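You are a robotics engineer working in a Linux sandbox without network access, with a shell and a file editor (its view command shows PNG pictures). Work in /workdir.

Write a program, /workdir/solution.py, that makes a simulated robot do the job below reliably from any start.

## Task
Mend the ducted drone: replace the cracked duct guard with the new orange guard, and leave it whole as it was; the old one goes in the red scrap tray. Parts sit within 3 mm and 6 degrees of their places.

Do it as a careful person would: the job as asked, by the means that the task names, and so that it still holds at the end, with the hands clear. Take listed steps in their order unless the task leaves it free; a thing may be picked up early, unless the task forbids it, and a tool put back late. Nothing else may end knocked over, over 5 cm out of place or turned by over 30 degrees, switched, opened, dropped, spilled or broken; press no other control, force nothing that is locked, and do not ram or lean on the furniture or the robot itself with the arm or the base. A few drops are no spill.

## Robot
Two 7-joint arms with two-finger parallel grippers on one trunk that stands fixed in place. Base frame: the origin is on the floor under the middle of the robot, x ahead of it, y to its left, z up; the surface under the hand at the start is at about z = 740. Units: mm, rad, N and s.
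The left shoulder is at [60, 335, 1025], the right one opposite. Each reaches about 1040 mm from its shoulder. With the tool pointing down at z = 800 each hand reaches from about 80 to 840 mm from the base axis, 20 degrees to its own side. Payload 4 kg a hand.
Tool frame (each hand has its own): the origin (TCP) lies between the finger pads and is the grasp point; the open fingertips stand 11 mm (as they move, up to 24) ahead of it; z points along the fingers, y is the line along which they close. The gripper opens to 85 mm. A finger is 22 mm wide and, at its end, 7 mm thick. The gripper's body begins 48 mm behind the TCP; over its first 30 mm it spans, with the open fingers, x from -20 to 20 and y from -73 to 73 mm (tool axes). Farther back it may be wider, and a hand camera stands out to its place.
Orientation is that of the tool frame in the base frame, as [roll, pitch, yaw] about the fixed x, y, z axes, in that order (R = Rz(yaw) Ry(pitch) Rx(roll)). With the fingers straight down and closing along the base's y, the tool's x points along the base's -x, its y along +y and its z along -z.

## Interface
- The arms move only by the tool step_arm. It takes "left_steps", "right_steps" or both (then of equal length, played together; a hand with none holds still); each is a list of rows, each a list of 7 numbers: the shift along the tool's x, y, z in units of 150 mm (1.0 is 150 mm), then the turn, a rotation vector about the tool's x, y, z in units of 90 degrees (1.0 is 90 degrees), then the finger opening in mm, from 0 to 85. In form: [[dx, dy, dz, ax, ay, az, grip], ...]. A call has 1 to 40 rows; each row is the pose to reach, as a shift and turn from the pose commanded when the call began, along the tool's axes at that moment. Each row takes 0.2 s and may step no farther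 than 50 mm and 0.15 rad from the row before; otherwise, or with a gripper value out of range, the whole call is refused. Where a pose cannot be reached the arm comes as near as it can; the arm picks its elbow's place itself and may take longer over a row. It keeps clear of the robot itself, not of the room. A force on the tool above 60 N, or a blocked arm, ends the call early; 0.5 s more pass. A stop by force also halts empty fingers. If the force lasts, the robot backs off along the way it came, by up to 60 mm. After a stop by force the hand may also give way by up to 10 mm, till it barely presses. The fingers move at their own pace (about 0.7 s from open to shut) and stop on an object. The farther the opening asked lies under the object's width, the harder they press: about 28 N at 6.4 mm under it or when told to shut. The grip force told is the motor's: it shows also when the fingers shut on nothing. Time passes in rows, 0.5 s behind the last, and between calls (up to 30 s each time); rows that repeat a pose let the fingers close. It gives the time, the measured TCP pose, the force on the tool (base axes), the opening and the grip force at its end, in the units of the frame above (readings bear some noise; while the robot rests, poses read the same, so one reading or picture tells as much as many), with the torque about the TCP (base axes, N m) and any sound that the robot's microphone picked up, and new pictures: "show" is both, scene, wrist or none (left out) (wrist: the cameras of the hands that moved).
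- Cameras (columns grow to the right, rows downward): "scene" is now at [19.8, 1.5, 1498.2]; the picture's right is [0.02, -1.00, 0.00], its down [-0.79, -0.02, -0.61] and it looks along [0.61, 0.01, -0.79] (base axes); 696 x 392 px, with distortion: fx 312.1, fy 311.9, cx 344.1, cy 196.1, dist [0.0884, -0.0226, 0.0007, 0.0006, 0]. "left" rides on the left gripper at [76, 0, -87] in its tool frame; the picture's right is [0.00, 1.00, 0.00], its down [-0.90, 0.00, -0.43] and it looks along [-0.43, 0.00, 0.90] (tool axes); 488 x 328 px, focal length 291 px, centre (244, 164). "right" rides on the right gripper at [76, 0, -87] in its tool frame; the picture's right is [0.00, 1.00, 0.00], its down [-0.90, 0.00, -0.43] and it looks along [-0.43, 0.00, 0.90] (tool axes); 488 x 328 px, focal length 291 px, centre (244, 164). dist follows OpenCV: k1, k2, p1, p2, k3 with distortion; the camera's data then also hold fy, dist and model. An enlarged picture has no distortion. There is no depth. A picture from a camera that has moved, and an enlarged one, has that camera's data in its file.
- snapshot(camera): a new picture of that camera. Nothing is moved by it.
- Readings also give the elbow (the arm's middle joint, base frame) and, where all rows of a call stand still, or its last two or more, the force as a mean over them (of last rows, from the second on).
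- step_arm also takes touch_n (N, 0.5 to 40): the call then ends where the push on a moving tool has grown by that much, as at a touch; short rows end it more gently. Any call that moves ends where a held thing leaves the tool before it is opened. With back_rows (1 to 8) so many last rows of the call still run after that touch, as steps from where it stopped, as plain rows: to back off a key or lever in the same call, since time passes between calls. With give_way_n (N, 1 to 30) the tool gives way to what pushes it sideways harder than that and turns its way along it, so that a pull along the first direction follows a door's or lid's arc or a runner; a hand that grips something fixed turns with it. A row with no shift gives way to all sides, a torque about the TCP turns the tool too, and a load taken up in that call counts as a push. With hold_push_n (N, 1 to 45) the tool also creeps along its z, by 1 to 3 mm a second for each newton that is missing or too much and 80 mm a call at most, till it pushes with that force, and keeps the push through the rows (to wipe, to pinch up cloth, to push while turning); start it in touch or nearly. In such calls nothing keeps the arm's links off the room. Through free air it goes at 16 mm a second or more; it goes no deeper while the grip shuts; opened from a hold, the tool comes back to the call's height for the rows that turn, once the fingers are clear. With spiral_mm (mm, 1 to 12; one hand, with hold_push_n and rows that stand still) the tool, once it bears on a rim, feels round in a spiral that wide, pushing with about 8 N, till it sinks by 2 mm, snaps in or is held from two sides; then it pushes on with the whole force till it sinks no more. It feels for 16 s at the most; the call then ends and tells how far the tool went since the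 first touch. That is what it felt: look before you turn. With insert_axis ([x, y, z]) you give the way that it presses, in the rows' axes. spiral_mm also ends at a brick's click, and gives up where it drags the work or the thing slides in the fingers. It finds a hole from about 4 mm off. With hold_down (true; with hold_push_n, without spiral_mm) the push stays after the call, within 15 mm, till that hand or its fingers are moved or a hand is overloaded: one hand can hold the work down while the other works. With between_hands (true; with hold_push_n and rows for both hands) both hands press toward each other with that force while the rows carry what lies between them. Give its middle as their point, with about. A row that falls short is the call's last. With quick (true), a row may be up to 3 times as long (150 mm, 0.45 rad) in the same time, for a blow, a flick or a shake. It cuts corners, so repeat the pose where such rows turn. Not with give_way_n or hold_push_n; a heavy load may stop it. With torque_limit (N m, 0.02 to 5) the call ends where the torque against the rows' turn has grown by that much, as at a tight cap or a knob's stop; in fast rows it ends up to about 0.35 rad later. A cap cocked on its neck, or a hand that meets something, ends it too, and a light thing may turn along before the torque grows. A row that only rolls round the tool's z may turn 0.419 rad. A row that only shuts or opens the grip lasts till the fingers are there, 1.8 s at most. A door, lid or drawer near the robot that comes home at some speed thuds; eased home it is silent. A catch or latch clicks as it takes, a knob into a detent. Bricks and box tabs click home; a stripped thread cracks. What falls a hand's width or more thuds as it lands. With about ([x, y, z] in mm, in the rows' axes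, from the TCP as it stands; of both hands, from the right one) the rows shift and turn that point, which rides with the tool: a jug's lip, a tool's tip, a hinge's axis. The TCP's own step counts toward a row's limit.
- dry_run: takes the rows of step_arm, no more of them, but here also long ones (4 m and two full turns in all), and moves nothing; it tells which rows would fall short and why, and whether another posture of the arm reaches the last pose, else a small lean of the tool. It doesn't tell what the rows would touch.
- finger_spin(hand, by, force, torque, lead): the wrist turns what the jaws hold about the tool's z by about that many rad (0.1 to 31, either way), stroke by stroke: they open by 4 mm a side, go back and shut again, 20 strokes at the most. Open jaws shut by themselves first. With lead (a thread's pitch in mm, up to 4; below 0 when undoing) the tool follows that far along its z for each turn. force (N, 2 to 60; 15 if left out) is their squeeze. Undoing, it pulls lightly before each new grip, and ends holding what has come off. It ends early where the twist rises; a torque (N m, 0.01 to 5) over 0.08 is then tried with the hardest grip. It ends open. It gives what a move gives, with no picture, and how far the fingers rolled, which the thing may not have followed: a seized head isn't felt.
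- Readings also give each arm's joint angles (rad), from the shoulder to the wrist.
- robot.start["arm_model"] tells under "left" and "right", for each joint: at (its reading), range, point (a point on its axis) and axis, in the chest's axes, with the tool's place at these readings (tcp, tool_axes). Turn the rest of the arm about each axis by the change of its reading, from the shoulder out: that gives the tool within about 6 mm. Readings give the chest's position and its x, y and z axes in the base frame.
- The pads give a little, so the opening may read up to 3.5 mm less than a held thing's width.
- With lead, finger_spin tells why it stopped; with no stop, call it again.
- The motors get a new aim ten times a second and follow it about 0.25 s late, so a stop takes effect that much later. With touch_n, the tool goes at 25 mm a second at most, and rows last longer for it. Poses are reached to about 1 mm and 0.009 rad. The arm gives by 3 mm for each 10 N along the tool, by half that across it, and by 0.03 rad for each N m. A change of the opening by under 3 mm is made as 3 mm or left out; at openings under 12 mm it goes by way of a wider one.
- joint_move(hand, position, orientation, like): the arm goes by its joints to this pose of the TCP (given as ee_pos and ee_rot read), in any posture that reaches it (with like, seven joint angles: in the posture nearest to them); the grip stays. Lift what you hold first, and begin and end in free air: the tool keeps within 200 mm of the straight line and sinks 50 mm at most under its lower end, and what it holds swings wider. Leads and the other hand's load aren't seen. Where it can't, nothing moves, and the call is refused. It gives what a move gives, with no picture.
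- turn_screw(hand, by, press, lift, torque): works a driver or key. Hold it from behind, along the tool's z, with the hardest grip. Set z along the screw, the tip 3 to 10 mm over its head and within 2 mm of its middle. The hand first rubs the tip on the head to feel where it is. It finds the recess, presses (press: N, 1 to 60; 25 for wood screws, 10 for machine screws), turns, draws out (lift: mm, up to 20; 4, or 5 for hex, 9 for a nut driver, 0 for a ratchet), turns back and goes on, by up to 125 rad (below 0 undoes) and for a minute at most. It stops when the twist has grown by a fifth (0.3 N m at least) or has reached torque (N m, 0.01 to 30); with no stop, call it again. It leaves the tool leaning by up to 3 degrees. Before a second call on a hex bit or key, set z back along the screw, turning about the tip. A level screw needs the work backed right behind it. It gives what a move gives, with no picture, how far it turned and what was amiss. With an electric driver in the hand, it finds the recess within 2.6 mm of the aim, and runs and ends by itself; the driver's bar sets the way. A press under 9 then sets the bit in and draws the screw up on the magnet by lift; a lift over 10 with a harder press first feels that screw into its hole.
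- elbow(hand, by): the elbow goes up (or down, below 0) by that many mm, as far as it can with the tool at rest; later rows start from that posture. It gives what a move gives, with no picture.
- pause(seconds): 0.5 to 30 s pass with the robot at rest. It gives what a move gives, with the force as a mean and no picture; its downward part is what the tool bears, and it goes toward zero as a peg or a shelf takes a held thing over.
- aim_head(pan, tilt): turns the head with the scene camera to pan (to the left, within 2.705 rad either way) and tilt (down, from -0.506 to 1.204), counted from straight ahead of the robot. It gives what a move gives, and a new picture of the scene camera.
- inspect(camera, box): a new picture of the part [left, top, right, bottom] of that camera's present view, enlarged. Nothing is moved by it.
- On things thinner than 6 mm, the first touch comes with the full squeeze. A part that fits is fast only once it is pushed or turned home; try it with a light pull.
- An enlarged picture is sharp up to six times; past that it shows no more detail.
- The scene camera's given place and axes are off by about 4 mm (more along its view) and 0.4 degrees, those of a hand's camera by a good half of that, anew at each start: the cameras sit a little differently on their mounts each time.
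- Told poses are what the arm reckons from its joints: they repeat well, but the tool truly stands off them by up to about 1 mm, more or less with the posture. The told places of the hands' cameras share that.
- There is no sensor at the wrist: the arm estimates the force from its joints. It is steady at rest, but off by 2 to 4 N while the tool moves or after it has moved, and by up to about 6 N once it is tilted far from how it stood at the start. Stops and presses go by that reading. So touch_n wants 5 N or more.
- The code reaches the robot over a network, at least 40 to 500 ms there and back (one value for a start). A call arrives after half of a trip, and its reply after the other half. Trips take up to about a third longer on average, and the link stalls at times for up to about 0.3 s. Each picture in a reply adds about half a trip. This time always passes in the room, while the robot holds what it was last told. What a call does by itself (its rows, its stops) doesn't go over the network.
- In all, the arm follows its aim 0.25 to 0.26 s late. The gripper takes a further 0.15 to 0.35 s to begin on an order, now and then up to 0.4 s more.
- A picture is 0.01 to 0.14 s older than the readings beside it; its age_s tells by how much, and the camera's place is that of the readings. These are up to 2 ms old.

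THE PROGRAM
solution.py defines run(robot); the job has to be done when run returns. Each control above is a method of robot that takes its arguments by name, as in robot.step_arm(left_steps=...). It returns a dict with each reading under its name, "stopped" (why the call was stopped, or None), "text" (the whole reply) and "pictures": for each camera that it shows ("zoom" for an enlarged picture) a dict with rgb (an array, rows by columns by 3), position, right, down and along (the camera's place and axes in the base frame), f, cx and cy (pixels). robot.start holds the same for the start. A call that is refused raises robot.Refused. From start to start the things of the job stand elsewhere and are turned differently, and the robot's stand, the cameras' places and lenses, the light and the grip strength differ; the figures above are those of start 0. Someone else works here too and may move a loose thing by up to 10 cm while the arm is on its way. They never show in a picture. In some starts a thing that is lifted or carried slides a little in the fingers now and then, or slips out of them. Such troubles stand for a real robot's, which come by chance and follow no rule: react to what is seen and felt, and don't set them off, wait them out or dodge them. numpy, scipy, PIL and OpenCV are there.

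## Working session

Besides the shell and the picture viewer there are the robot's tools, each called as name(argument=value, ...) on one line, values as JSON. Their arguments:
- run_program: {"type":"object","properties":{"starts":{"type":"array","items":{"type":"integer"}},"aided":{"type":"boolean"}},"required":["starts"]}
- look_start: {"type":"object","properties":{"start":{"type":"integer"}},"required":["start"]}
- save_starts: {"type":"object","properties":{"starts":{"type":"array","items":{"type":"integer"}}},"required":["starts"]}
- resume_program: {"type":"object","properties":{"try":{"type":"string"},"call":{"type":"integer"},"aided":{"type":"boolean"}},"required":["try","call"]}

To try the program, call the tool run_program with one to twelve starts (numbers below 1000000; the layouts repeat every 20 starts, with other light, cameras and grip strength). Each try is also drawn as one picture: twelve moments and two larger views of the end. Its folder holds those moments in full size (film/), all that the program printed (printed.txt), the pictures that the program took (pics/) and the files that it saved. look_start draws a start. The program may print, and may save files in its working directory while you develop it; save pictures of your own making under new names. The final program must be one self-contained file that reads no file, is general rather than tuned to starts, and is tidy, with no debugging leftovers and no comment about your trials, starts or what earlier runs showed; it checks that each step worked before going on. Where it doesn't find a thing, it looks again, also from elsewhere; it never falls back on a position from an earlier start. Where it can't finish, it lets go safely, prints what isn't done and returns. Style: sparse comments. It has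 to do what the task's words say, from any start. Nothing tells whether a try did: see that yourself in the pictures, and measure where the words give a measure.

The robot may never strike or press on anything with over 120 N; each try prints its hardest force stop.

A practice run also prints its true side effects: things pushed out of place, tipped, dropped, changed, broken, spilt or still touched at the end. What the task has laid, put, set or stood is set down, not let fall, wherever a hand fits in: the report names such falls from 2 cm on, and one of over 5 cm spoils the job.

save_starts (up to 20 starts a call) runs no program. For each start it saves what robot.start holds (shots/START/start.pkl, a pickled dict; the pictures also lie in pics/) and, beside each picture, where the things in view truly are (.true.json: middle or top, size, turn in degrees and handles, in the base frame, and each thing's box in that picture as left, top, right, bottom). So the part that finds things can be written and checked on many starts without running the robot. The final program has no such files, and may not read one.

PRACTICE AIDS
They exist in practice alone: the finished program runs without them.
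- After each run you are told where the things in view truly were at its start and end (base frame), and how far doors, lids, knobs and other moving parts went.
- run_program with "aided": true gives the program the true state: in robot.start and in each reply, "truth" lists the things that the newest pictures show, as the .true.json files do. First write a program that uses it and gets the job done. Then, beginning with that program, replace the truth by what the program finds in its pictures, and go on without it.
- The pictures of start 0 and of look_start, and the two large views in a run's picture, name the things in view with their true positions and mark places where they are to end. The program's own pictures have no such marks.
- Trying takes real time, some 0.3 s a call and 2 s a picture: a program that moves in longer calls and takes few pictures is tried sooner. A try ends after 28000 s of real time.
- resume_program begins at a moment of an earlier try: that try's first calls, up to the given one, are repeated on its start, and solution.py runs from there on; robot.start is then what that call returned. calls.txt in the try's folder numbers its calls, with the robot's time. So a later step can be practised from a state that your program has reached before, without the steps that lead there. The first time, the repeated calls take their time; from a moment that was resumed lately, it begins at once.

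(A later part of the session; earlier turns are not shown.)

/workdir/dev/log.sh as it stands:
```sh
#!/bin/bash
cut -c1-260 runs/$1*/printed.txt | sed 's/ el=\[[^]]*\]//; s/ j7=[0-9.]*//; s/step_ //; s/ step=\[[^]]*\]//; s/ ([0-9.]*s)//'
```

run_program(starts=[0], aided=true)

```text
start 0: the program ran to its end; ended at 238 s after 214 calls; force stops 0; side effects: none; picture: runs/013_start0/film.png
truly, at the start (base frame, mm): orange guard middle [664.0, 227.0, 760.0], turned -121.0 degrees; green propeller middle [615.0, -62.0, 803.0], turned -90.0 degrees; white propeller middle [615.0, 28.0, 803.0], turned -90.0 degrees; green propeller middle [525.0, 28.0, 803.0], turned -90.0 degrees; white propeller middle [525.0, -62.0, 803.0], turned -90.0 degrees; blue camera canopy middle [570.0, -10.0, 815.0], turned -90.0 degrees; cracked duct guard middle [570.0, -10.0, 793.0], turned -90.0 degrees; red scrap tray top [575.0, -260.0, 752.0], turned -90.0 degrees; red scrap tray middle [575.0, -260.0, 759.0], turned -90.0 degrees; ducted drone middle [570.0, -10.0, 778.0], turned -90.0 degrees; beige repair board middle [605.0, -10.0, 744.0], turned -90.0 degrees
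truly, at the end (base frame, mm): orange guard middle [664.0, 227.0, 760.0], turned -121.0 degrees; green propeller middle [615.0, -61.0, 803.0], turned -90.0 degrees; white propeller middle [615.0, 29.0, 803.0], turned -90.0 degrees; green propeller middle [525.0, 28.0, 803.0], turned -90.0 degrees; white propeller middle [525.0, -62.0, 803.0], turned -90.0 degrees; blue camera canopy middle [388.0, -9.0, 754.0], turned -90.0 degrees; cracked duct guard middle [570.0, -10.0, 793.0], turned -90.0 degrees; red scrap tray top [575.0, -260.0, 752.0], turned -90.0 degrees; ducted drone middle [570.0, -10.0, 778.0], turned -90.0 degrees; beige repair board middle [605.0, -10.0, 744.0], turned -90.0 degrees; red scrap tray middle [575.0, -260.0, 759.0], turned -90.0 degrees; drone leaflet middle [900.0, -71.0, 873.0], turned -92.0 degrees; green swab tube middle [425.0, 705.0, 780.0], turned -90.0 degrees
98.0] j7=2.159 
   m78 @201 white propeller+0 q=0.74 [525.04, -52.98, 801.28, 30.32, 0.17] step=[0.08, -0.24, 0.0, 0.12, 0.0, 0.1] TRUE [525.0, -60.0] z=801.0 yaw=-90.0 tilt=0 (0.1s)
TRIAL white propeller (0, 2.2) before [-0.16, 1.91, 8.54] at [-0.06, 2.11, 6.34] free True F [ 0.  -2.6  4.8] after [0.02, 1.95, 6.23] tilt 0.2 slide [0.1, -0.3, 0.0]
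#202 t=223.2 step_ r rows=4 p=[524.5, -52.5, 844.4] F=[1.1, -2.3, -0.7] op=11.9 gf=27.3 el=[372.0, -282.0, 1303.0] j7=2.166 
#203 t=224.1 step_ r rows=1 p=[524.1, -54.2, 845.2] F=[1.5, -2.0, -0.5] op=11.9 gf=27.7 el=[371.0, -283.0, 1304.0] j7=2.168 
   m79 @205 white propeller+0 q=0.75 [524.54, -54.44, 813.03, 30.4, 0.02] step=[-0.2, 0.2, -0.16, -0.17, -0.04, -0.08] TRUE [525.0, -61.0] z=812.0 yaw=-90.0 tilt=0 (0.1s)
   m80 @205 drone+4 q=0.66 [569.94, -10.0, 781.08, 0.39, 0.15] step=[0.12, -0.31, -0.07, 0.15, 0.05, 0.18] TRUE [570.0, -10.0] z=748.0 yaw=-90.0 tilt=0 (0.3s)
   m81 @205 drone+0 q=0.72 [569.97, -9.73, 781.05, 0.2, 0.22] step=[0.03, 0.27, -0.03, 0.05, 0.06, -0.19] TRUE [570.0, -10.0] z=748.0 yaw=-90.0 tilt=0 (0.2s)
#206 t=226.4 step_ r rows=1 p=[524.8, -54.7, 835.8] F=[1.2, -1.6, -0.8] op=11.9 gf=28.2 el=[375.0, -282.0, 1300.0] j7=2.162 
#207 t=227.7 step_ r rows=3 p=[524.8, -54.7, 833.4] F=[1.1, -1.6, -0.5] op=11.9 gf=27.7 el=[376.0, -281.0, 1299.0] j7=2.161 
#208 t=229.2 step_ r rows=4 p=[524.8, -54.8, 829.6] F=[1.4, -1.4, -0.5] op=11.9 gf=27.9 el=[377.0, -281.0, 1297.0] j7=2.159 
   m82 @209 white propeller+0 q=0.75 [525.05, -54.92, 797.82, 30.4, 0.14] step=[0.17, 0.12, -0.39, 0.01, 0.13, 0.01] TRUE [525.0, -62.0] z=797.0 yaw=-90.0 tilt=0 (0.1s)
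TRIAL white propeller (0, 0) before [0.09, -0.0, 8.64] at [0.09, -0.0, 6.24] free True F [ 1.4 -1.4 -0.5] after [-0.11, 0.02, 2.83] tilt 0.1 slide [0.2, 0.1, -0.4]
#210 t=231.6 step_ r rows=6 p=[525.3, -54.3, 828.4] F=[-3.1, -5.0, 14.6] op=11.9 gf=27.8 el=[377.0, -280.0, 1297.0] j7=2.155 
#211 t=233.5 step_ r rows=6 p=[525.0, -54.6, 827.4] F=[-4.6, -6.0, 18.4] op=11.9 gf=27.9 el=[377.0, -280.0, 1296.0] j7=2.154  heard: snap
SNAP at 18 heard: snap
   m83 @212 white propeller+0 q=0.72 [525.28, -54.94, 795.49, 30.4, 0.15] step=[0.07, -0.25, 0.13, -0.14, 0.14, -0.0] TRUE [525.0, -62.0] z=795.0 yaw=-90.0 tilt=0 (0.1s)
#213 t=236.5 step_ r rows=5 p=[525.0, -54.6, 827.4] F=[1.1, -2.0, -1.0] op=26.3 gf=0.1 el=[377.0, -280.0, 1297.0] j7=2.152 
#214 t=238.2 step_ r rows=5 p=[524.8, -54.3, 861.7] F=[0.0, 0.3, -1.2] op=26.3 gf=0.1 el=[365.0, -285.0, 1311.0] j7=2.178
```

```bash
cd /workdir; dev/log.sh 013 | grep -E "TRIAL|SNAP"; dev/log.sh 013 | grep -A5 "== pull_off\|op=11.9" | grep "^#" | head -12; cat runs/013_start0/calls.txt | sed -n '208,214p' | cut -c1-250
```

```text
TRIAL white propeller (0.8, 0) before [0.91, -0.24, 8.45] at [0.75, -0.44, 5.85] free True F [ 0.3 -0.8 -0.7] after [0.71, -0.11, 2.46] tilt 0.1 slide [-0.5, -0.1, -0.5]
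TRIAL white propeller (0, 0.8) before [0.53, 0.72, 8.28] at [0.63, 0.52, 6.08] free True F [ 1.2 -1.7 -0.3] after [-0.23, 0.24, 2.11] tilt 0.2 slide [0.2, -0.4, -0.1]
TRIAL white propeller (-0.8, 0) before [-0.73, -0.29, 8.86] at [-0.7, -0.29, 5.96] free True F [ 1.9 -1.  -0.6] after [-0.24, -0.13, 2.48] tilt 0.1 slide [-0.1, -0.2, -0.2]
TRIAL white propeller (0, -0.8) before [0.13, -0.42, 8.49] at [0.23, -0.62, 5.89] free True F [-0.1 -0.1  0.2] after [-0.09, -0.34, 2.99] tilt 0.2 slide [0.1, -0.0, 0.1]
TRIAL white propeller (1.1, 0) before [1.35, 0.01, 8.33] at [1.15, -0.55, 6.13] free False F [-0.1 -0.3  0.3] after [0.66, 0.22, 5.95] tilt 0.1 slide [0.0, 0.2, -0.1]
TRIAL white propeller (0, 1.1) before [-0.51, 0.86, 8.53] at [-0.25, 0.86, 6.23] free True F [ 0.3 -0.2  0.3] after [-0.14, 0.58, 2.53] tilt 0.2 slide [-0.1, 0.1, 0.2]
TRIAL white propeller (-1.1, 0) before [-0.74, -0.27, 8.35] at [-1.44, 0.43, 6.25] free True F [-0.5 -2.5  6.7] after [-2.19, 0.3, 6.3] tilt 0.3 slide [0.8, -0.2, -0.1]
TRIAL white propeller (0, -1.1) before [0.12, -1.01, 8.3] at [0.22, -0.93, 6.3] free True F [ 1.1  0.9 -0.8] after [-0.0, -0.49, 2.81] tilt 0.3 slide [-0.0, 0.2, -0.1]
TRIAL white propeller (1.5, 0) before [1.31, 0.28, 8.52] at [1.51, 0.18, 6.32] free False F [ 0.2 -1.4 -0.5] after [1.49, 0.3, 6.52] tilt 0.3 slide [-0.1, 0.1, -0.2]
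TRIAL white propeller (0, 1.5) before [-0.09, 1.41, 8.08] at [0.21, 1.67, 6.38] free False F [ 0.9 -2.6  0.4] after [0.29, 2.22, 6.32] tilt 0.2 slide [0.1, 0.2, -0.1]
TRIAL white propeller (-1.5, 0) before [-1.64, -0.28, 8.44] at [-1.64, -0.18, 6.24] free False F [ 0.  -0.4  0.2] after [-1.83, -0.57, 6.46] tilt 0.4 slide [0.1, -0.4, -0.2]
TRIAL white propeller (0, -1.5) before [0.18, -1.53, 8.36] at [0.02, -1.63, 6.16] free False F [-0.1 -1.5 -0.2] after [0.27, -1.88, 6.29] tilt 0.2 slide [-0.3, -0.3, -0.1]
TRIAL white propeller (2.2, 0) before [2.6, -0.24, 8.74] at [1.93, -0.14, 6.44] free True F [-0.2 -2.6  5.4] after [1.75, -0.15, 6.41] tilt 0.1 slide [0.2, -0.0, 0.0]
TRIAL white propeller (0, 2.2) before [-0.16, 1.91, 8.54] at [-0.06, 2.11, 6.34] free True F [ 0.  -2.6  4.8] after [0.02, 1.95, 6.23] tilt 0.2 slide [0.1, -0.3, 0.0]
TRIAL white propeller (0, 0) before [0.09, -0.0, 8.64] at [0.09, -0.0, 6.24] free True F [ 1.4 -1.4 -0.5] after [-0.11, 0.02, 2.83] tilt 0.1 slide [0.2, 0.1, -0.4]
SNAP at 18 heard: snap
#39 t=62.2 r rows=6 p=[524.9, -54.7, 827.8] F=[-0.8, -2.2, -0.1] op=11.9 gf=27.8 
#40 t=63.7 r rows=4 p=[524.9, -54.7, 827.8] F=[-0.3, -1.4, -3.0] op=11.9 gf=28.0 
#41 t=65.2 r rows=4 p=[524.8, -54.3, 830.2] F=[-0.8, -1.0, -0.9] op=11.9 gf=27.7  heard: pop
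#42 t=66.7 r rows=4 p=[524.8, -54.4, 844.4] F=[-0.3, -1.4, -0.4] op=11.9 gf=27.8 
#43 t=67.7 r rows=1 p=[524.6, -54.6, 845.2] F=[-0.5, -1.1, -0.4] op=11.9 gf=27.8 
#46 t=70.0 r rows=1 p=[525.8, -54.2, 835.8] F=[0.3, -1.1, 0.2] op=11.9 gf=27.8 
#47 t=70.8 r rows=1 p=[525.8, -54.2, 835.7] F=[0.3, -1.0, 0.2] op=11.9 gf=27.7 
#48 t=71.8 r rows=1 p=[526.1, -54.1, 835.6] F=[0.5, -0.7, 0.3] op=11.9 gf=28.0 
#49 t=72.7 r rows=1 p=[525.9, -54.1, 835.8] F=[0.5, -0.7, 0.4] op=11.9 gf=27.9 
#50 t=73.5 r rows=1 p=[525.9, -54.1, 835.8] F=[0.5, -0.7, 0.4] op=11.9 gf=27.8 
#51 t=74.5 r rows=1 p=[525.8, -54.7, 835.7] F=[0.8, -1.4, -0.2] op=11.9 gf=27.5 
#52 t=75.8 r rows=3 p=[525.7, -54.9, 833.1] F=[0.4, -1.1, -0.4] op=11.9 gf=27.7 
208 229.2 s step_arm
209 229.4 s inspect
210 231.6 s step_arm
211 233.5 s step_arm
212 233.7 s inspect
213 236.5 s step_arm
214 238.2 s step_arm
```

```bash
cd /workdir; ls; ls dev dev/src; cat dev/mk.sh; cat dev/log.sh; cat dev/src/a_vision.py
```

```text
__pycache__
dev
pics
runs
shots
solution.py
start0
dev:
base.py
geo.py
log.sh
mk.sh
mont.py
mv.py
src
vis.py

dev/src:
a_vision.py
b_arm.py
c_job.py
z_debug.py
#!/bin/bash
# mk.sh        -> debug build;  mk.sh final -> clean build;  mk.sh x file -> debug build + experiment
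cd /workdir
cat dev/src/a_vision.py dev/src/b_arm.py dev/src/c_job.py > solution.py
if [ "$1" != final ]; then cat dev/src/z_debug.py >> solution.py; fi
if [ "$1" = x ]; then cat $2 >> solution.py; fi
python -m py_compile solution.py && wc -l solution.py
#!/bin/bash
cut -c1-260 runs/$1*/printed.txt | sed 's/ el=\[[^]]*\]//; s/ j7=[0-9.]*//; s/step_ //; s/ step=\[[^]]*\]//; s/ ([0-9.]*s)//'
"""Mend the ducted drone: swap its cracked duct guard for the new orange one.

Every thing is found by fitting the edges of its shape to the pictures.
Units are mm, N and degrees; poses are 4x4 matrices in the base frame.
"""
import itertools
from collections import namedtuple

import cv2
import numpy as np
from numpy.linalg import inv, norm
from scipy.spatial.transform import Rotation

TABLE_Z = 740.0
BOARD_Z = 748.0
FRAME_Z = 781.0
TRAY_FLOOR = 4.0
DUCTS = [(-45, -45), (-45, 45), (45, -45), (45, 45)]
COLOURS = {
    "orange": (0.60, 0.31, 0.09),
    "red": (0.66, 0.18, 0.16),
    "green": (0.19, 0.55, 0.26),
    "blue": (0.14, 0.33, 0.53),
    "plain": (0.33, 0.33, 0.34),
}


# ---------------------------------------------------------------- poses

def poses(rows):
    """Poses from rows of x, y, z, roll, pitch, yaw."""
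    rows = np.atleast_2d(np.asarray(rows, float))
    result = np.tile(np.eye(4), (len(rows), 1, 1))
    result[:, :3, :3] = Rotation.from_euler("xyz", rows[:, 3:], degrees=True).as_matrix()
    result[:, :3, 3] = rows[:, :3]
    return result


def pose(x=0, y=0, z=0, roll=0, pitch=0, yaw=0):
    return poses([x, y, z, roll, pitch, yaw])[0]


def apply(at, points):
    return np.asarray(points, float) @ at[:3, :3].T + at[:3, 3]


def raised(at, height):
    return pose(z=height) @ at


def yaw_of(at):
    return np.degrees(np.arctan2(at[1, 0], at[0, 0]))


def tilt_of(at):
    return np.degrees(np.arccos(np.clip(at[2, 2], -1, 1)))


def level(at):
    return pose(*at[:3, 3], yaw=yaw_of(at))


def gap(a, b):
    return norm(a[:3, 3] - b[:3, 3])


def twist(a, b):
    return Rotation.from_matrix(a[:3, :3].T @ b[:3, :3]).as_rotvec()


def between(a, b, share):
    result = pose(*(a[:3, 3] + share * (b[:3, 3] - a[:3, 3])))
    result[:3, :3] = (Rotation.from_matrix(a[:3, :3]) * Rotation.from_rotvec(share * twist(a, b))).as_matrix()
    return result


def wrap(angle, period):
    return (angle + period / 2) % period - period / 2


# ---------------------------------------------------------------- shapes

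def sampled(corners):
    """Points about 1 mm apart along a polyline, each followed by its direction."""
    corners = np.asarray(corners, float)
    rows = []
    for a, b in zip(corners, corners[1:]):
        count = max(1, round(norm(b - a)))
        rows += [[*(a + (b - a) * (k + 0.5) / count), *((b - a) / norm(b - a))] for k in range(count)]
    return np.array(rows)


class Shape:
    """The creases and round sides of a thing, and the solids that may hide them."""

    def __init__(self, colour=None, period=360):
        self.colour, self.period = colour, period
        self.creases = np.zeros((0, 6))
        self.skin = np.zeros((0, 3))
        self.rods, self.tubes, self.boxes = [], [], []

    @property
    def radius(self):
        return norm(self.creases[:, :2], axis=1).max()

    def path(self, corners, at=np.eye(4)):
        self.creases = np.vstack([self.creases, sampled(apply(at, corners))])

    def ring(self, radius, z, at=np.eye(4)):
        angles = np.linspace(0, 2 * np.pi, round(2 * np.pi * radius) + 1)
        self.path(np.c_[radius * np.cos(angles), radius * np.sin(angles), np.full(len(angles), z)], at)

    def tube(self, inner, outer, low, high, at=np.eye(4)):
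        self.tubes.append((inv(at), inner, outer, low, high))

    def rod(self, radius, low, high, at=np.eye(4), bore=0):
        self.rods.append((at, radius, low, high))
        self.tube(bore, radius, low, high, at)

    def box(self, low, high, at=np.eye(4)):
        self.boxes.append((inv(at), np.array(low, float), np.array(high, float)))

    def lathe(self, profile, at=np.eye(4), bore=0):
        for radius, z in profile + ([(bore, profile[0][1]), (bore, profile[-1][1])] if bore else []):
            self.ring(radius, z, at)
        for (r0, z0), (r1, z1) in zip(profile, profile[1:]):
            if r0 == r1:
                self.rod(r0, z0, z1, at, bore)
            elif z1 > z0:
                self.tube(bore, min(r0, r1), z0, z1, at)

    def paint(self, points, at=np.eye(4)):
        self.skin = np.vstack([self.skin, apply(at, points)])

    def edges(self, eye):
        rows = [self.creases]
        for at, radius, low, high in self.rods:
            x, y, _ = apply(inv(at), eye)
            if np.hypot(x, y) > radius:
                for angle in np.arctan2(y, x) + np.array([1, -1]) * np.arccos(radius / np.hypot(x, y)):
                    side = radius * np.cos(angle), radius * np.sin(angle)
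                    rows.append(sampled(apply(at, [(*side, low), (*side, high)])))
        return np.vstack(rows)

    def hides(self, points, eye, slack=0.15):
        """Which of the points the eye cannot see."""
        hidden = np.zeros(len(points), bool)
        for to_local, inner, outer, low, high in self.tubes:
            start = apply(to_local, points)
            ray = apply(to_local, eye) - start + 1e-9
            enter, leave = np.sort((np.array([[low + slack], [high - slack]]) - start[:, 2]) / ray[:, 2], axis=0)
            enter, leave = np.maximum(enter, 0), np.minimum(leave, 1)
            start, ray = start[:, :2], ray[:, :2]
            closest = np.clip(-(start * ray).sum(1) / (ray * ray).sum(1), enter, leave)
            first, nearest, last = (norm(start + ray * t[:, None], axis=1) for t in (enter, closest, leave))
            hidden |= (enter < leave) & (nearest < outer - slack) & (np.maximum(first, last) > inner + slack)
        for to_local, low, high in self.boxes:
            start = apply(to_local, points)
            ray = apply(to_local, eye) - start + 1e-9
            enter, leave = np.sort([(low + slack - start) / ray, (high - slack - start) / ray], axis=0)
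            hidden |= np.maximum(enter.max(1), 0) < np.minimum(leave.min(1), 1)
        return hidden


def frame_shape():
    shape = Shape(period=90)
    shape.lathe([(15, 0), (15, 18), (13.5, 20.1), (5, 20.1), (5, 26), (4, 27)])
    for x, y in DUCTS:
        at = pose(x, y, yaw=np.degrees(np.arctan2(-y, -x)))
        shape.lathe([(8, 0), (8, 12.5), (6.6, 14)], at)
        shape.rod(1.2, 14, 19.5, at)
        shape.ring(13, 0, at)
        for side in (4.5, -4.5):
            shape.path([(14, side, 0), (36, side, 0)], at)
    return shape


def guard_shape(colour):
    shape = Shape(colour, period=90)
    shape.ring(16.4, 20)
    shape.tube(16.4, 30, 17.5, 20)
    for x, y in DUCTS:
        at = pose(x, y, yaw=np.degrees(np.arctan2(-y, -x)))
        shape.lathe([(36.9, 0), (36.9, 24)], at, bore=33.9)
        shape.lathe([(12, 0), (12, 4)], at, bore=8.6)
        for spoke in (at, at @ pose(yaw=120), at @ pose(yaw=240)):
            shape.box((12, -1.6, 0), (34, 1.6, 3.6), spoke)
            shape.paint([(35.4, 0, 24), (-35.4, 0, 24)], spoke)
            for side in (1.6, -1.6):
                shape.path([(13, side, 3.6), (33, side, 3.6)], spoke)
    for web in poses([(0, 0, 0, 0, 0, yaw) for yaw in range(0, 360, 90)]):
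        shape.box((20, -10, 17.5), (54, 10, 20), web)
        shape.paint([(x, 0, 20) for x in range(22, 52, 5)], web)
    return shape


def propeller_shape(colour):
    shape = Shape(colour, period=120)
    shape.lathe([(6, 0), (6, 14), (4, 16)])
    pitch = 1 if colour == "green" else -1
    stations = [(5, 3.08, 1.88), (11.8, 5.5, 2.84), (21.6, 6.08, 2.3), (28.3, 4.45, 1.3), (31.7, 1.47, 0.35)]
    outline = [(r, side * width, 3 + side * pitch * rise)
               for side in (1, -1) for r, width, rise in stations[::side]]
    for blade in (pose(), pose(yaw=120), pose(yaw=240)):
        shape.path(outline, blade)
        shape.tube(0, 6, -0.3, 0.3, blade @ pose(17, 0, 3, roll=23 * pitch) @ np.diag([2.3, 1, 1, 1]))
        shape.paint([(r, side, 4.5) for r in (13, 18, 23) for side in (-1.5, 1.5)], blade)
    return shape


def canopy_shape():
    """Its lens looks along -x."""
    shape = Shape("blue")
    shape.lathe([(23, 0), (23, 2.7)])
    shape.lathe([(6, 15), (6, 20.8)], pose(z=19, pitch=-90))
    for at, (a, b, length) in ((pose(z=18), (11, 11, 6)),
                               (pose(z=18, roll=90), (11, 6, 11)),
                               (pose(z=18, pitch=90), (6, 11, 11))):
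        shape.box((-a, -b, -length - 4), (a, b, length + 4), at)
        for x, y in itertools.product((a, -a), (b, -b)):
            shape.rod(4, -length, length, at @ pose(x, y))
    shape.paint([(x, y, 28) for x in (-8, 0, 8) for y in (-8, 0, 8)])
    return shape


def tray_shape():
    shape = Shape("red", period=90)
    for side in poses([(0, 0, 0, 0, 0, yaw) for yaw in range(0, 360, 90)]):
        shape.box((103, -106, 0), (107.7, 106, 21.3), side)
        shape.path([(107.7, -98, 21.3), (107.7, 98, 21.3)], side)
        shape.paint([(94, y, 5) for y in range(-90, 91, 30)], side)
    return shape


def fingertip(opening):
    """How far the fingertips stand ahead of the TCP."""
    return np.interp(opening, (12, 26, 50, 60, 70, 85), (24.2, 23.7, 20.7, 18.6, 15.9, 10.5))


def gripper_shape(opening):
    """In the tool frame; the creases are those of the pads' faces toward the camera."""
    shape = Shape()
    tip, face = fingertip(opening), opening / 2 + 0.1
    for side in (np.eye(4), np.diag([1.0, -1, 1, 1])):
        shape.path([(11, face + 6.6, tip - 10), (11, face + 6.6, tip - 35)], side)
        shape.path([(11, face + 1.6, tip - 6), (11, face + 1.6, tip - 35)], side)
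        shape.path([(11, face + 0.7, tip - 2.2), (11, face + 6.1, tip - 2.2)], side)
        shape.path([(11, face + 2.1, tip - 36.2), (11, face + 5.1, tip - 36.2)], side)
        shape.box((-11, face, tip - 38), (11, face + 6.6, tip - 1), side)
        shape.box((-9, face + 5, tip - 45), (9, face + 15, tip - 8), side)
        shape.box((-13, face + 1, tip - 90), (13, 75, tip - 41), side)
    return shape


class Body:
    def __init__(self, name, shape, at):
        self.name, self.shape, self.pose = name, shape, at

    def turn_near(self, yaw):
        """Takes, of the poses that look alike, the one whose yaw is nearest to this."""
        now = yaw_of(self.pose)
        self.pose = self.pose @ pose(yaw=yaw + wrap(now - yaw, self.shape.period) - now)


# ---------------------------------------------------------------- pictures

def camera_of(picture):
    camera = pose(*picture["position"])
    axes = np.array([picture[key] for key in ("right", "down", "along")]).T
    camera[:3, :3] = Rotation.from_matrix(axes).as_matrix()
    return camera


def lookup(image, uv, method=cv2.INTER_LINEAR):
    return cv2.remap(image, np.asarray(uv, np.float32), None, method)


class View:
    def __init__(self, picture, mount=np.eye(4)):
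        camera = camera_of(picture) @ mount
        self.eye, self.to_camera = camera[:3, 3], inv(camera)
        self.focal = picture["f"]
        self.centre = np.array([picture["cx"], picture["cy"]]) - 0.5
        self.rgb = cv2.GaussianBlur(picture["rgb"].astype(np.float32), (0, 0), 1.0)
        tone = (self.rgb + 8) ** 0.6
        gx, gy = cv2.Scharr(tone, -1, 1, 0) / 32, cv2.Scharr(tone, -1, 0, 1) / 32
        xx, xy, yy = (gx * gx).sum(2), (gx * gy).sum(2), (gy * gy).sum(2)
        # Edge direction as a doubled angle, so that it ignores which side is the brighter.
        self.slopes = np.dstack([xx - yy, 2 * xy, xx + yy])
        self.grain = max(0.12 ** 2, 6 * np.percentile(xx + yy, 30))
        self.directions = self.slopes[..., :2] / (self.slopes[..., 2:] + 2 * self.grain)

    def scale(self, point):
        return self.focal / apply(self.to_camera, point)[2]

    def project(self, points):
        local = apply(self.to_camera, points)
        return local[..., :2] / np.maximum(local[..., 2:], 1) * self.focal + self.centre

    def covers(self, points):
        uv = self.project(points)
        return ((uv > 3) & (uv < np.array(self.rgb.shape[1::-1]) - 4)).all(-1)

    def sees(self, points, placed):
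        seen = self.covers(points)
        for shape, at in placed:
            back = inv(at)
            seen[seen] = ~shape.hides(apply(back, points[seen]), apply(back, self.eye))
        return seen

    def outline(self, group, others, most):
        """The visible edge points of the placed shapes and their directions."""
        rows = []
        for shape, at in group:
            edges = shape.edges(apply(inv(at), self.eye))
            rows.append(np.c_[apply(at, edges[:, :3]), edges[:, 3:] @ at[:3, :3].T])
        rows = np.vstack(rows)
        rows = rows[self.covers(rows[:, :3])]
        rows = rows[::len(rows) // (2 * most) + 1]
        rows = rows[self.sees(rows[:, :3], group + others)]
        return rows[:, :3], rows[:, 3:]

    def scores(self, points, directions, moves, blur):
        """How well the edges run along those of the picture after each move."""
        field = cv2.GaussianBlur(self.directions, (0, 0), max(blur, 0.5))
        points = np.c_[points, np.ones(len(points))].T.astype(np.float32)
        directions = directions.T.astype(np.float32)
        result = []
        for k in range(0, len(moves), 1000):
            seen = (self.to_camera @ moves[k:k + 1000]).astype(np.float32)
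            x, y, z = (seen[:, axis] @ points for axis in range(3))
            dx, dy, dz = (seen[:, axis, :3] @ directions for axis in range(3))
            x, y = x / z, y / z
            dx, dy = dx - x * dz, dy - y * dz
            found = lookup(field, np.dstack([x * self.focal + self.centre[0], y * self.focal + self.centre[1]]))
            along = (found[..., 0] * (dy * dy - dx * dx) - found[..., 1] * 2 * dx * dy) / (dx * dx + dy * dy + 1e-9)
            result.append(along.mean(1))
        return np.concatenate(result)

    def snap(self, points, directions, reach):
        """For each point: the edge's normal in the picture, the way to the nearest such edge, its weight."""
        uv = self.project(points)
        along = self.project(points + 0.1 * directions) - uv
        normals = along[:, ::-1] * (-1, 1) / (norm(along, axis=1)[:, None] + 1e-9)
        steps = np.arange(-np.ceil(reach) - 1, np.ceil(reach) + 1.1, 0.5)
        found = lookup(self.slopes, uv[:, None] + steps[:, None] * normals[:, None], cv2.INTER_CUBIC)
        nx, ny = normals.T[:, :, None]
        across = found[..., 0] * (nx * nx - ny * ny) + found[..., 1] * 2 * nx * ny
        power = np.sqrt(np.maximum(across + found[..., 2], 0) / 2)
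        left, middle, right = power[:, :-2], power[:, 1:-1], power[:, 2:]
        weight = np.where((middle > left) & (middle >= right) & (across > 0.6 * found[..., 2])[:, 1:-1],
                          middle ** 2 / (middle ** 2 + self.grain), 0)
        best = (weight * middle ** 0.25 * np.exp(-(steps[1:-1] / reach) ** 2)).argmax(1)
        left, middle, right, weight = (a[np.arange(len(best)), best] for a in (left, middle, right, weight))
        offsets = steps[best + 1] + 0.25 * (left - right) / np.minimum(left - 2 * middle + right, -1e-9)
        return normals, np.where(weight > 0, offsets, 0), weight

    def colour_share(self, shape, at, others):
        points = apply(at, shape.skin)
        points = points[self.sees(points, [(shape, at)] + others)]
        if len(points) < 3:
            return 1.0
        rgb = lookup(self.rgb, self.project(points)[None])[0] + 1
        apart = norm(rgb[:, None] / rgb.sum(1)[:, None, None] - np.array(list(COLOURS.values())), axis=2)
        return np.mean(apart.argmin(1) == list(COLOURS).index(shape.colour))


class Match:
    """A rigid move of some bodies, given in the axes of a pivot, that lays their edges on the pictures'."""

    def __init__(self, views, bodies, others, pivot):
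        self.views, self.bodies, self.pivot = views, bodies, pivot
        self.others = [(body.shape, body.pose) for body in others if body not in bodies]
        self.scale = views[0].scale(pivot[:3, 3])
        self.step, self.quality = np.zeros(6), 0.0

    def moves(self, steps):
        return self.pivot @ poses(steps) @ inv(self.pivot)

    def placed(self, step):
        move = self.moves(step)[0]
        return [(body.shape, move @ body.pose) for body in self.bodies]

    def search(self, span, sigma, guesses=1):
        """Tries all steps within span, then refines the best ones against a prior of spread sigma."""
        for step in self.scan(np.array(span, float), guesses):
            step, quality = self.refine(step, np.array(sigma, float))
            if quality > self.quality:
                self.step, self.quality = step, quality
        return self

    def scan(self, span, guesses):
        view = self.views[0]
        points, directions = view.outline(self.placed(np.zeros(6)), self.others if guesses == 1 else [], 160)
        if len(points) < 12:
            return []
        lever = np.sqrt(np.mean(norm(points - self.pivot[:3, 3], axis=1) ** 2))
        unit = np.repeat([1, np.degrees(1 / lever)], 3)
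        finest = max(0.5, 1.2 / self.scale)
        cell = finest
        while np.prod(2 * np.ceil(span / unit / cell) + 1) > 20000 * guesses:
            cell *= 1.1

        def ranked(middle, counts, cell):
            axes = [np.arange(-n, n + 1) for n in counts]
            steps = middle + np.stack(np.meshgrid(*axes), -1).reshape(-1, 6) * unit * cell
            return steps[np.argsort(-view.scores(points, directions, self.moves(steps), 0.45 * cell * self.scale))]

        rest, found = ranked(np.zeros(6), np.ceil(span / unit / cell), cell), []
        while len(rest) and len(found) < guesses:
            step, size = rest[0], cell
            rest = rest[np.abs((rest - step) / unit).max(1) > 3.5 * cell]
            while size > finest:
                size /= 2
                step = ranked(step, 2 * (span > 0), size)[0]
            found.append(step)
        return found

    def refine(self, step, sigma):
        for reach in (1.5, 1.0, 0.7, 0.5):
            group, slopes, errors, weights = self.placed(step), [], [], []
            nudges = self.moves(step + 0.01 * np.eye(6)) @ inv(self.moves(step)[0])
            for view in self.views:
                points, directions = view.outline(group, self.others, 500)
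                if len(points) < 12:
                    return step, 0.0
                scale = view.scale(points.mean(0))
                normals, offsets, weight = view.snap(points, directions, max(reach * scale, 1.2 + reach))
                shifts = np.array([view.project(apply(nudge, points)) for nudge in nudges]) - view.project(points)
                noise = np.hypot(0.4, 0.1 * scale)
                slopes.append((shifts * normals).sum(2).T / 0.01 / noise)
                errors.append(offsets / noise)
                weights.append(weight)
            slopes, errors, weights = np.vstack(slopes), np.concatenate(errors), np.concatenate(weights)
            change = np.zeros(6)
            for _ in range(6):
                trust = weights / (1 + ((errors - slopes @ change) / (1 + 2 * reach)) ** 2) ** 2
                # Neighbouring points share their errors, so each counts for less than one.
                weighted = 0.2 * slopes.T * trust
                change = np.linalg.solve(weighted @ slopes + np.diag(sigma ** -2), weighted @ errors - step / sigma ** 2)
            step = step + change
        quality = np.mean(weights * (np.abs(errors - slopes @ change) < 1.8))
        shares = [self.views[0].colour_share(shape, at, self.others + group) for shape, at in group if shape.colour]
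        return step, quality if min(shares, default=1) > 0.4 else 0.0

    def accept(self, least):
        if self.quality < least:
            return False
        for body, (_, at) in zip(self.bodies, self.placed(self.step)):
            body.pose = at
        return True
```

```bash
cd /workdir; cat dev/src/b_arm.py
```

```text
class Camera:
    def __init__(self, robot, name, picture):
        self.robot, self.name, self.lens = robot, name, picture
        self.pose, self.mount = camera_of(picture), np.eye(4)

    def picture(self, at, radius):
        """A new picture, enlarged to a level square round a place."""
        corners = at[:3, 3] + [(x, y, z) for x in (radius, -radius) for y in (radius, -radius) for z in (0, 20)]
        local = apply(inv(self.pose), corners)
        uv = local[:, :2] / np.maximum(local[:, 2:], 20) * self.lens["f"] + (self.lens["cx"], self.lens["cy"])
        size = np.array(self.lens["rgb"].shape[1::-1])
        low, high = np.clip([uv.min(0), uv.max(0)], 0, size)
        half = size * np.clip(((high - low) / size).max(), 1 / 5, 1) / 2
        middle = np.clip((low + high) / 2, half, size - half)
        box = [int(round(v)) for v in (*(middle - half), *(middle + half))]
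        return self.robot.inspect(camera=self.name, box=box)["pictures"]["zoom"]

    def view(self, at, radius):
        return View(self.picture(at, radius), self.mount)


# ---------------------------------------------------------------- arms

DOWN = pose(roll=180, yaw=180)
WRIST = (0, 0, -310)
WRIST_REACH = 700


class Trouble(Exception):
    """A step did not work."""


class Arm:
    def __init__(self, robot, name):
        self.robot, self.name = robot, name
        self.side = 1 if name == "left" else -1
        self.shoulder = np.array([60, 335 * self.side, 1025])
        self.camera = Camera(robot, name, robot.start["pictures"][name])
        self.camera_seat = inv(self.told_pose(robot.start)) @ self.camera.pose
        self.dither = np.random.default_rng(0)
        self.load, self.hold = None, None
        self.read(robot.start)
        self.aim, self.landings, self.grip = self.hand, 1, min(self.opening, 85.0)

    def told_pose(self, reply):
        return pose(*reply[self.name + "_ee_pos"], *np.degrees(reply[self.name + "_ee_rot"]))

    def read(self, reply):
        self.hand = self.told_pose(reply)
        self.camera.pose = self.hand @ self.camera_seat
        self.opening = reply[self.name + "_opening"]
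        self.force = np.array(reply[self.name + "_wrist_force"])
        self.elbow = np.array(reply[self.name + "_elbow"])
        self.heard = " ".join(line for line in reply["text"].splitlines() if line.startswith("heard"))
        if self.load:
            self.load.pose = self.hand @ self.hold

    @property
    def fingers(self):
        return Body("fingers", gripper_shape(self.opening), self.hand)

    def stretch(self, hand):
        return norm(apply(hand, WRIST) - self.shoulder)

    def carrying(self, at):
        """The hand's pose that brings its load to a pose."""
        return at @ inv(self.hold)

    def go(self, *goals, grip=None, pace=40.0, wait=0, contact=False, **options):
        """Moves straight through the goals, pace mm a row. False if a touch stopped it."""
        self.grip = self.grip if grip is None else grip
        track = [self.aim]
        for goal in goals or [self.aim]:
            start = track[-1]
            count = int(max(gap(start, goal) / pace, norm(twist(start, goal)) / 0.12)) + 1
            track += [between(start, goal, (k + 1) / count) for k in range(count)] + [goal]
        track = track[1:-1] + track[-1:] * wait
        for first in range(0, len(track), 40):
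            chunk = track[first:first + 40]
            rows = [[*(inv(self.aim) @ at)[:3, 3] / 150, *twist(self.aim, at) / (np.pi / 2), self.grip] for at in chunk]
            reply = self.robot.step_arm(**{self.name + "_steps": np.array(rows).tolist()}, **options)
            self.read(reply)
            self.aim = chunk[-1]
            if reply["stopped"]:
                self.aim, self.landings = self.hand, 1
                if "as was asked" in reply["stopped"]:
                    return False
                raise Trouble(f"the {self.name} arm was stopped: {reply['stopped']}")
        if not contact:
            # Rows count from the commanded pose, round which the hand lands with some scatter.
            self.landings = 1 if gap(self.aim, self.hand) > 2 else min(self.landings + 1, 6)
            self.aim = between(self.aim, self.hand, 1 / self.landings)
        return True

    def settle(self, goal, within):
        """Goes to the goal, and again with a slight lean till the fingertips land that near to their place."""
        tip = pose(z=fingertip(self.opening) + 5)
        self.go(goal, pace=15)
        for _ in range(6):
            error = (self.hand @ tip - goal @ tip)[:3, 3]
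            if norm(error[:2]) < within and abs(error[2]) < 1.5 * within:
                return
            self.go(goal @ tip @ pose(0, 0, 0, *self.dither.uniform(-0.15, 0.15, 2)) @ inv(tip))
        if gap(self.hand, goal) > 2.5:
            raise Trouble(f"the {self.name} hand does not reach its place")

    def press(self, force):
        """Pushes straight down and eases off again; tells what was heard."""
        self.go(wait=5, contact=True, hold_push_n=force)
        heard, self.landings = self.heard, 0
        return heard

    def travel(self, goal, floor, grip=None):
        """Rises to the height floor, crosses over and comes down."""
        stops = [goal]
        if norm((goal - self.aim)[:2, 3]) > 20 or norm(twist(self.aim, goal)) > 0.3:
            stops = [raised(at, floor - at[2, 3]) for at in (self.aim, goal) if at[2, 3] < floor] + stops
        self.go(*stops, grip=grip, pace=25 if self.load else 40)
        if self.side * self.elbow[1] > 430:
            self.lift_elbow()

    def lift_elbow(self):
        """Keeps the elbow over the table, away from what stands beside it."""
        self.read(self.robot.elbow(hand=self.name, by=150))

    def rest(self):
        self.travel(pose(400, 380 * self.side, 1000) @ DOWN, 900)

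    def calibrate(self):
        """Corrects the camera's place by where it sees the finger pads."""
        for opening in (50, 26, 70):
            self.go(grip=opening, wait=4)
            picture = self.camera.picture(self.hand @ pose(z=15), opening / 2 + 20)
            match = Match([View(picture)], [self.fingers], [], self.hand)
            if match.search((7, 7, 7, 0, 0, 0), (4, 4, 4, 0.01, 0.01, 0.01), guesses=3).quality > 0.6:
                camera = camera_of(picture)
                self.camera.mount = inv(camera) @ inv(match.moves(match.step)[0]) @ camera
                return
        raise Trouble(f"the {self.name} camera does not show its fingers")
```

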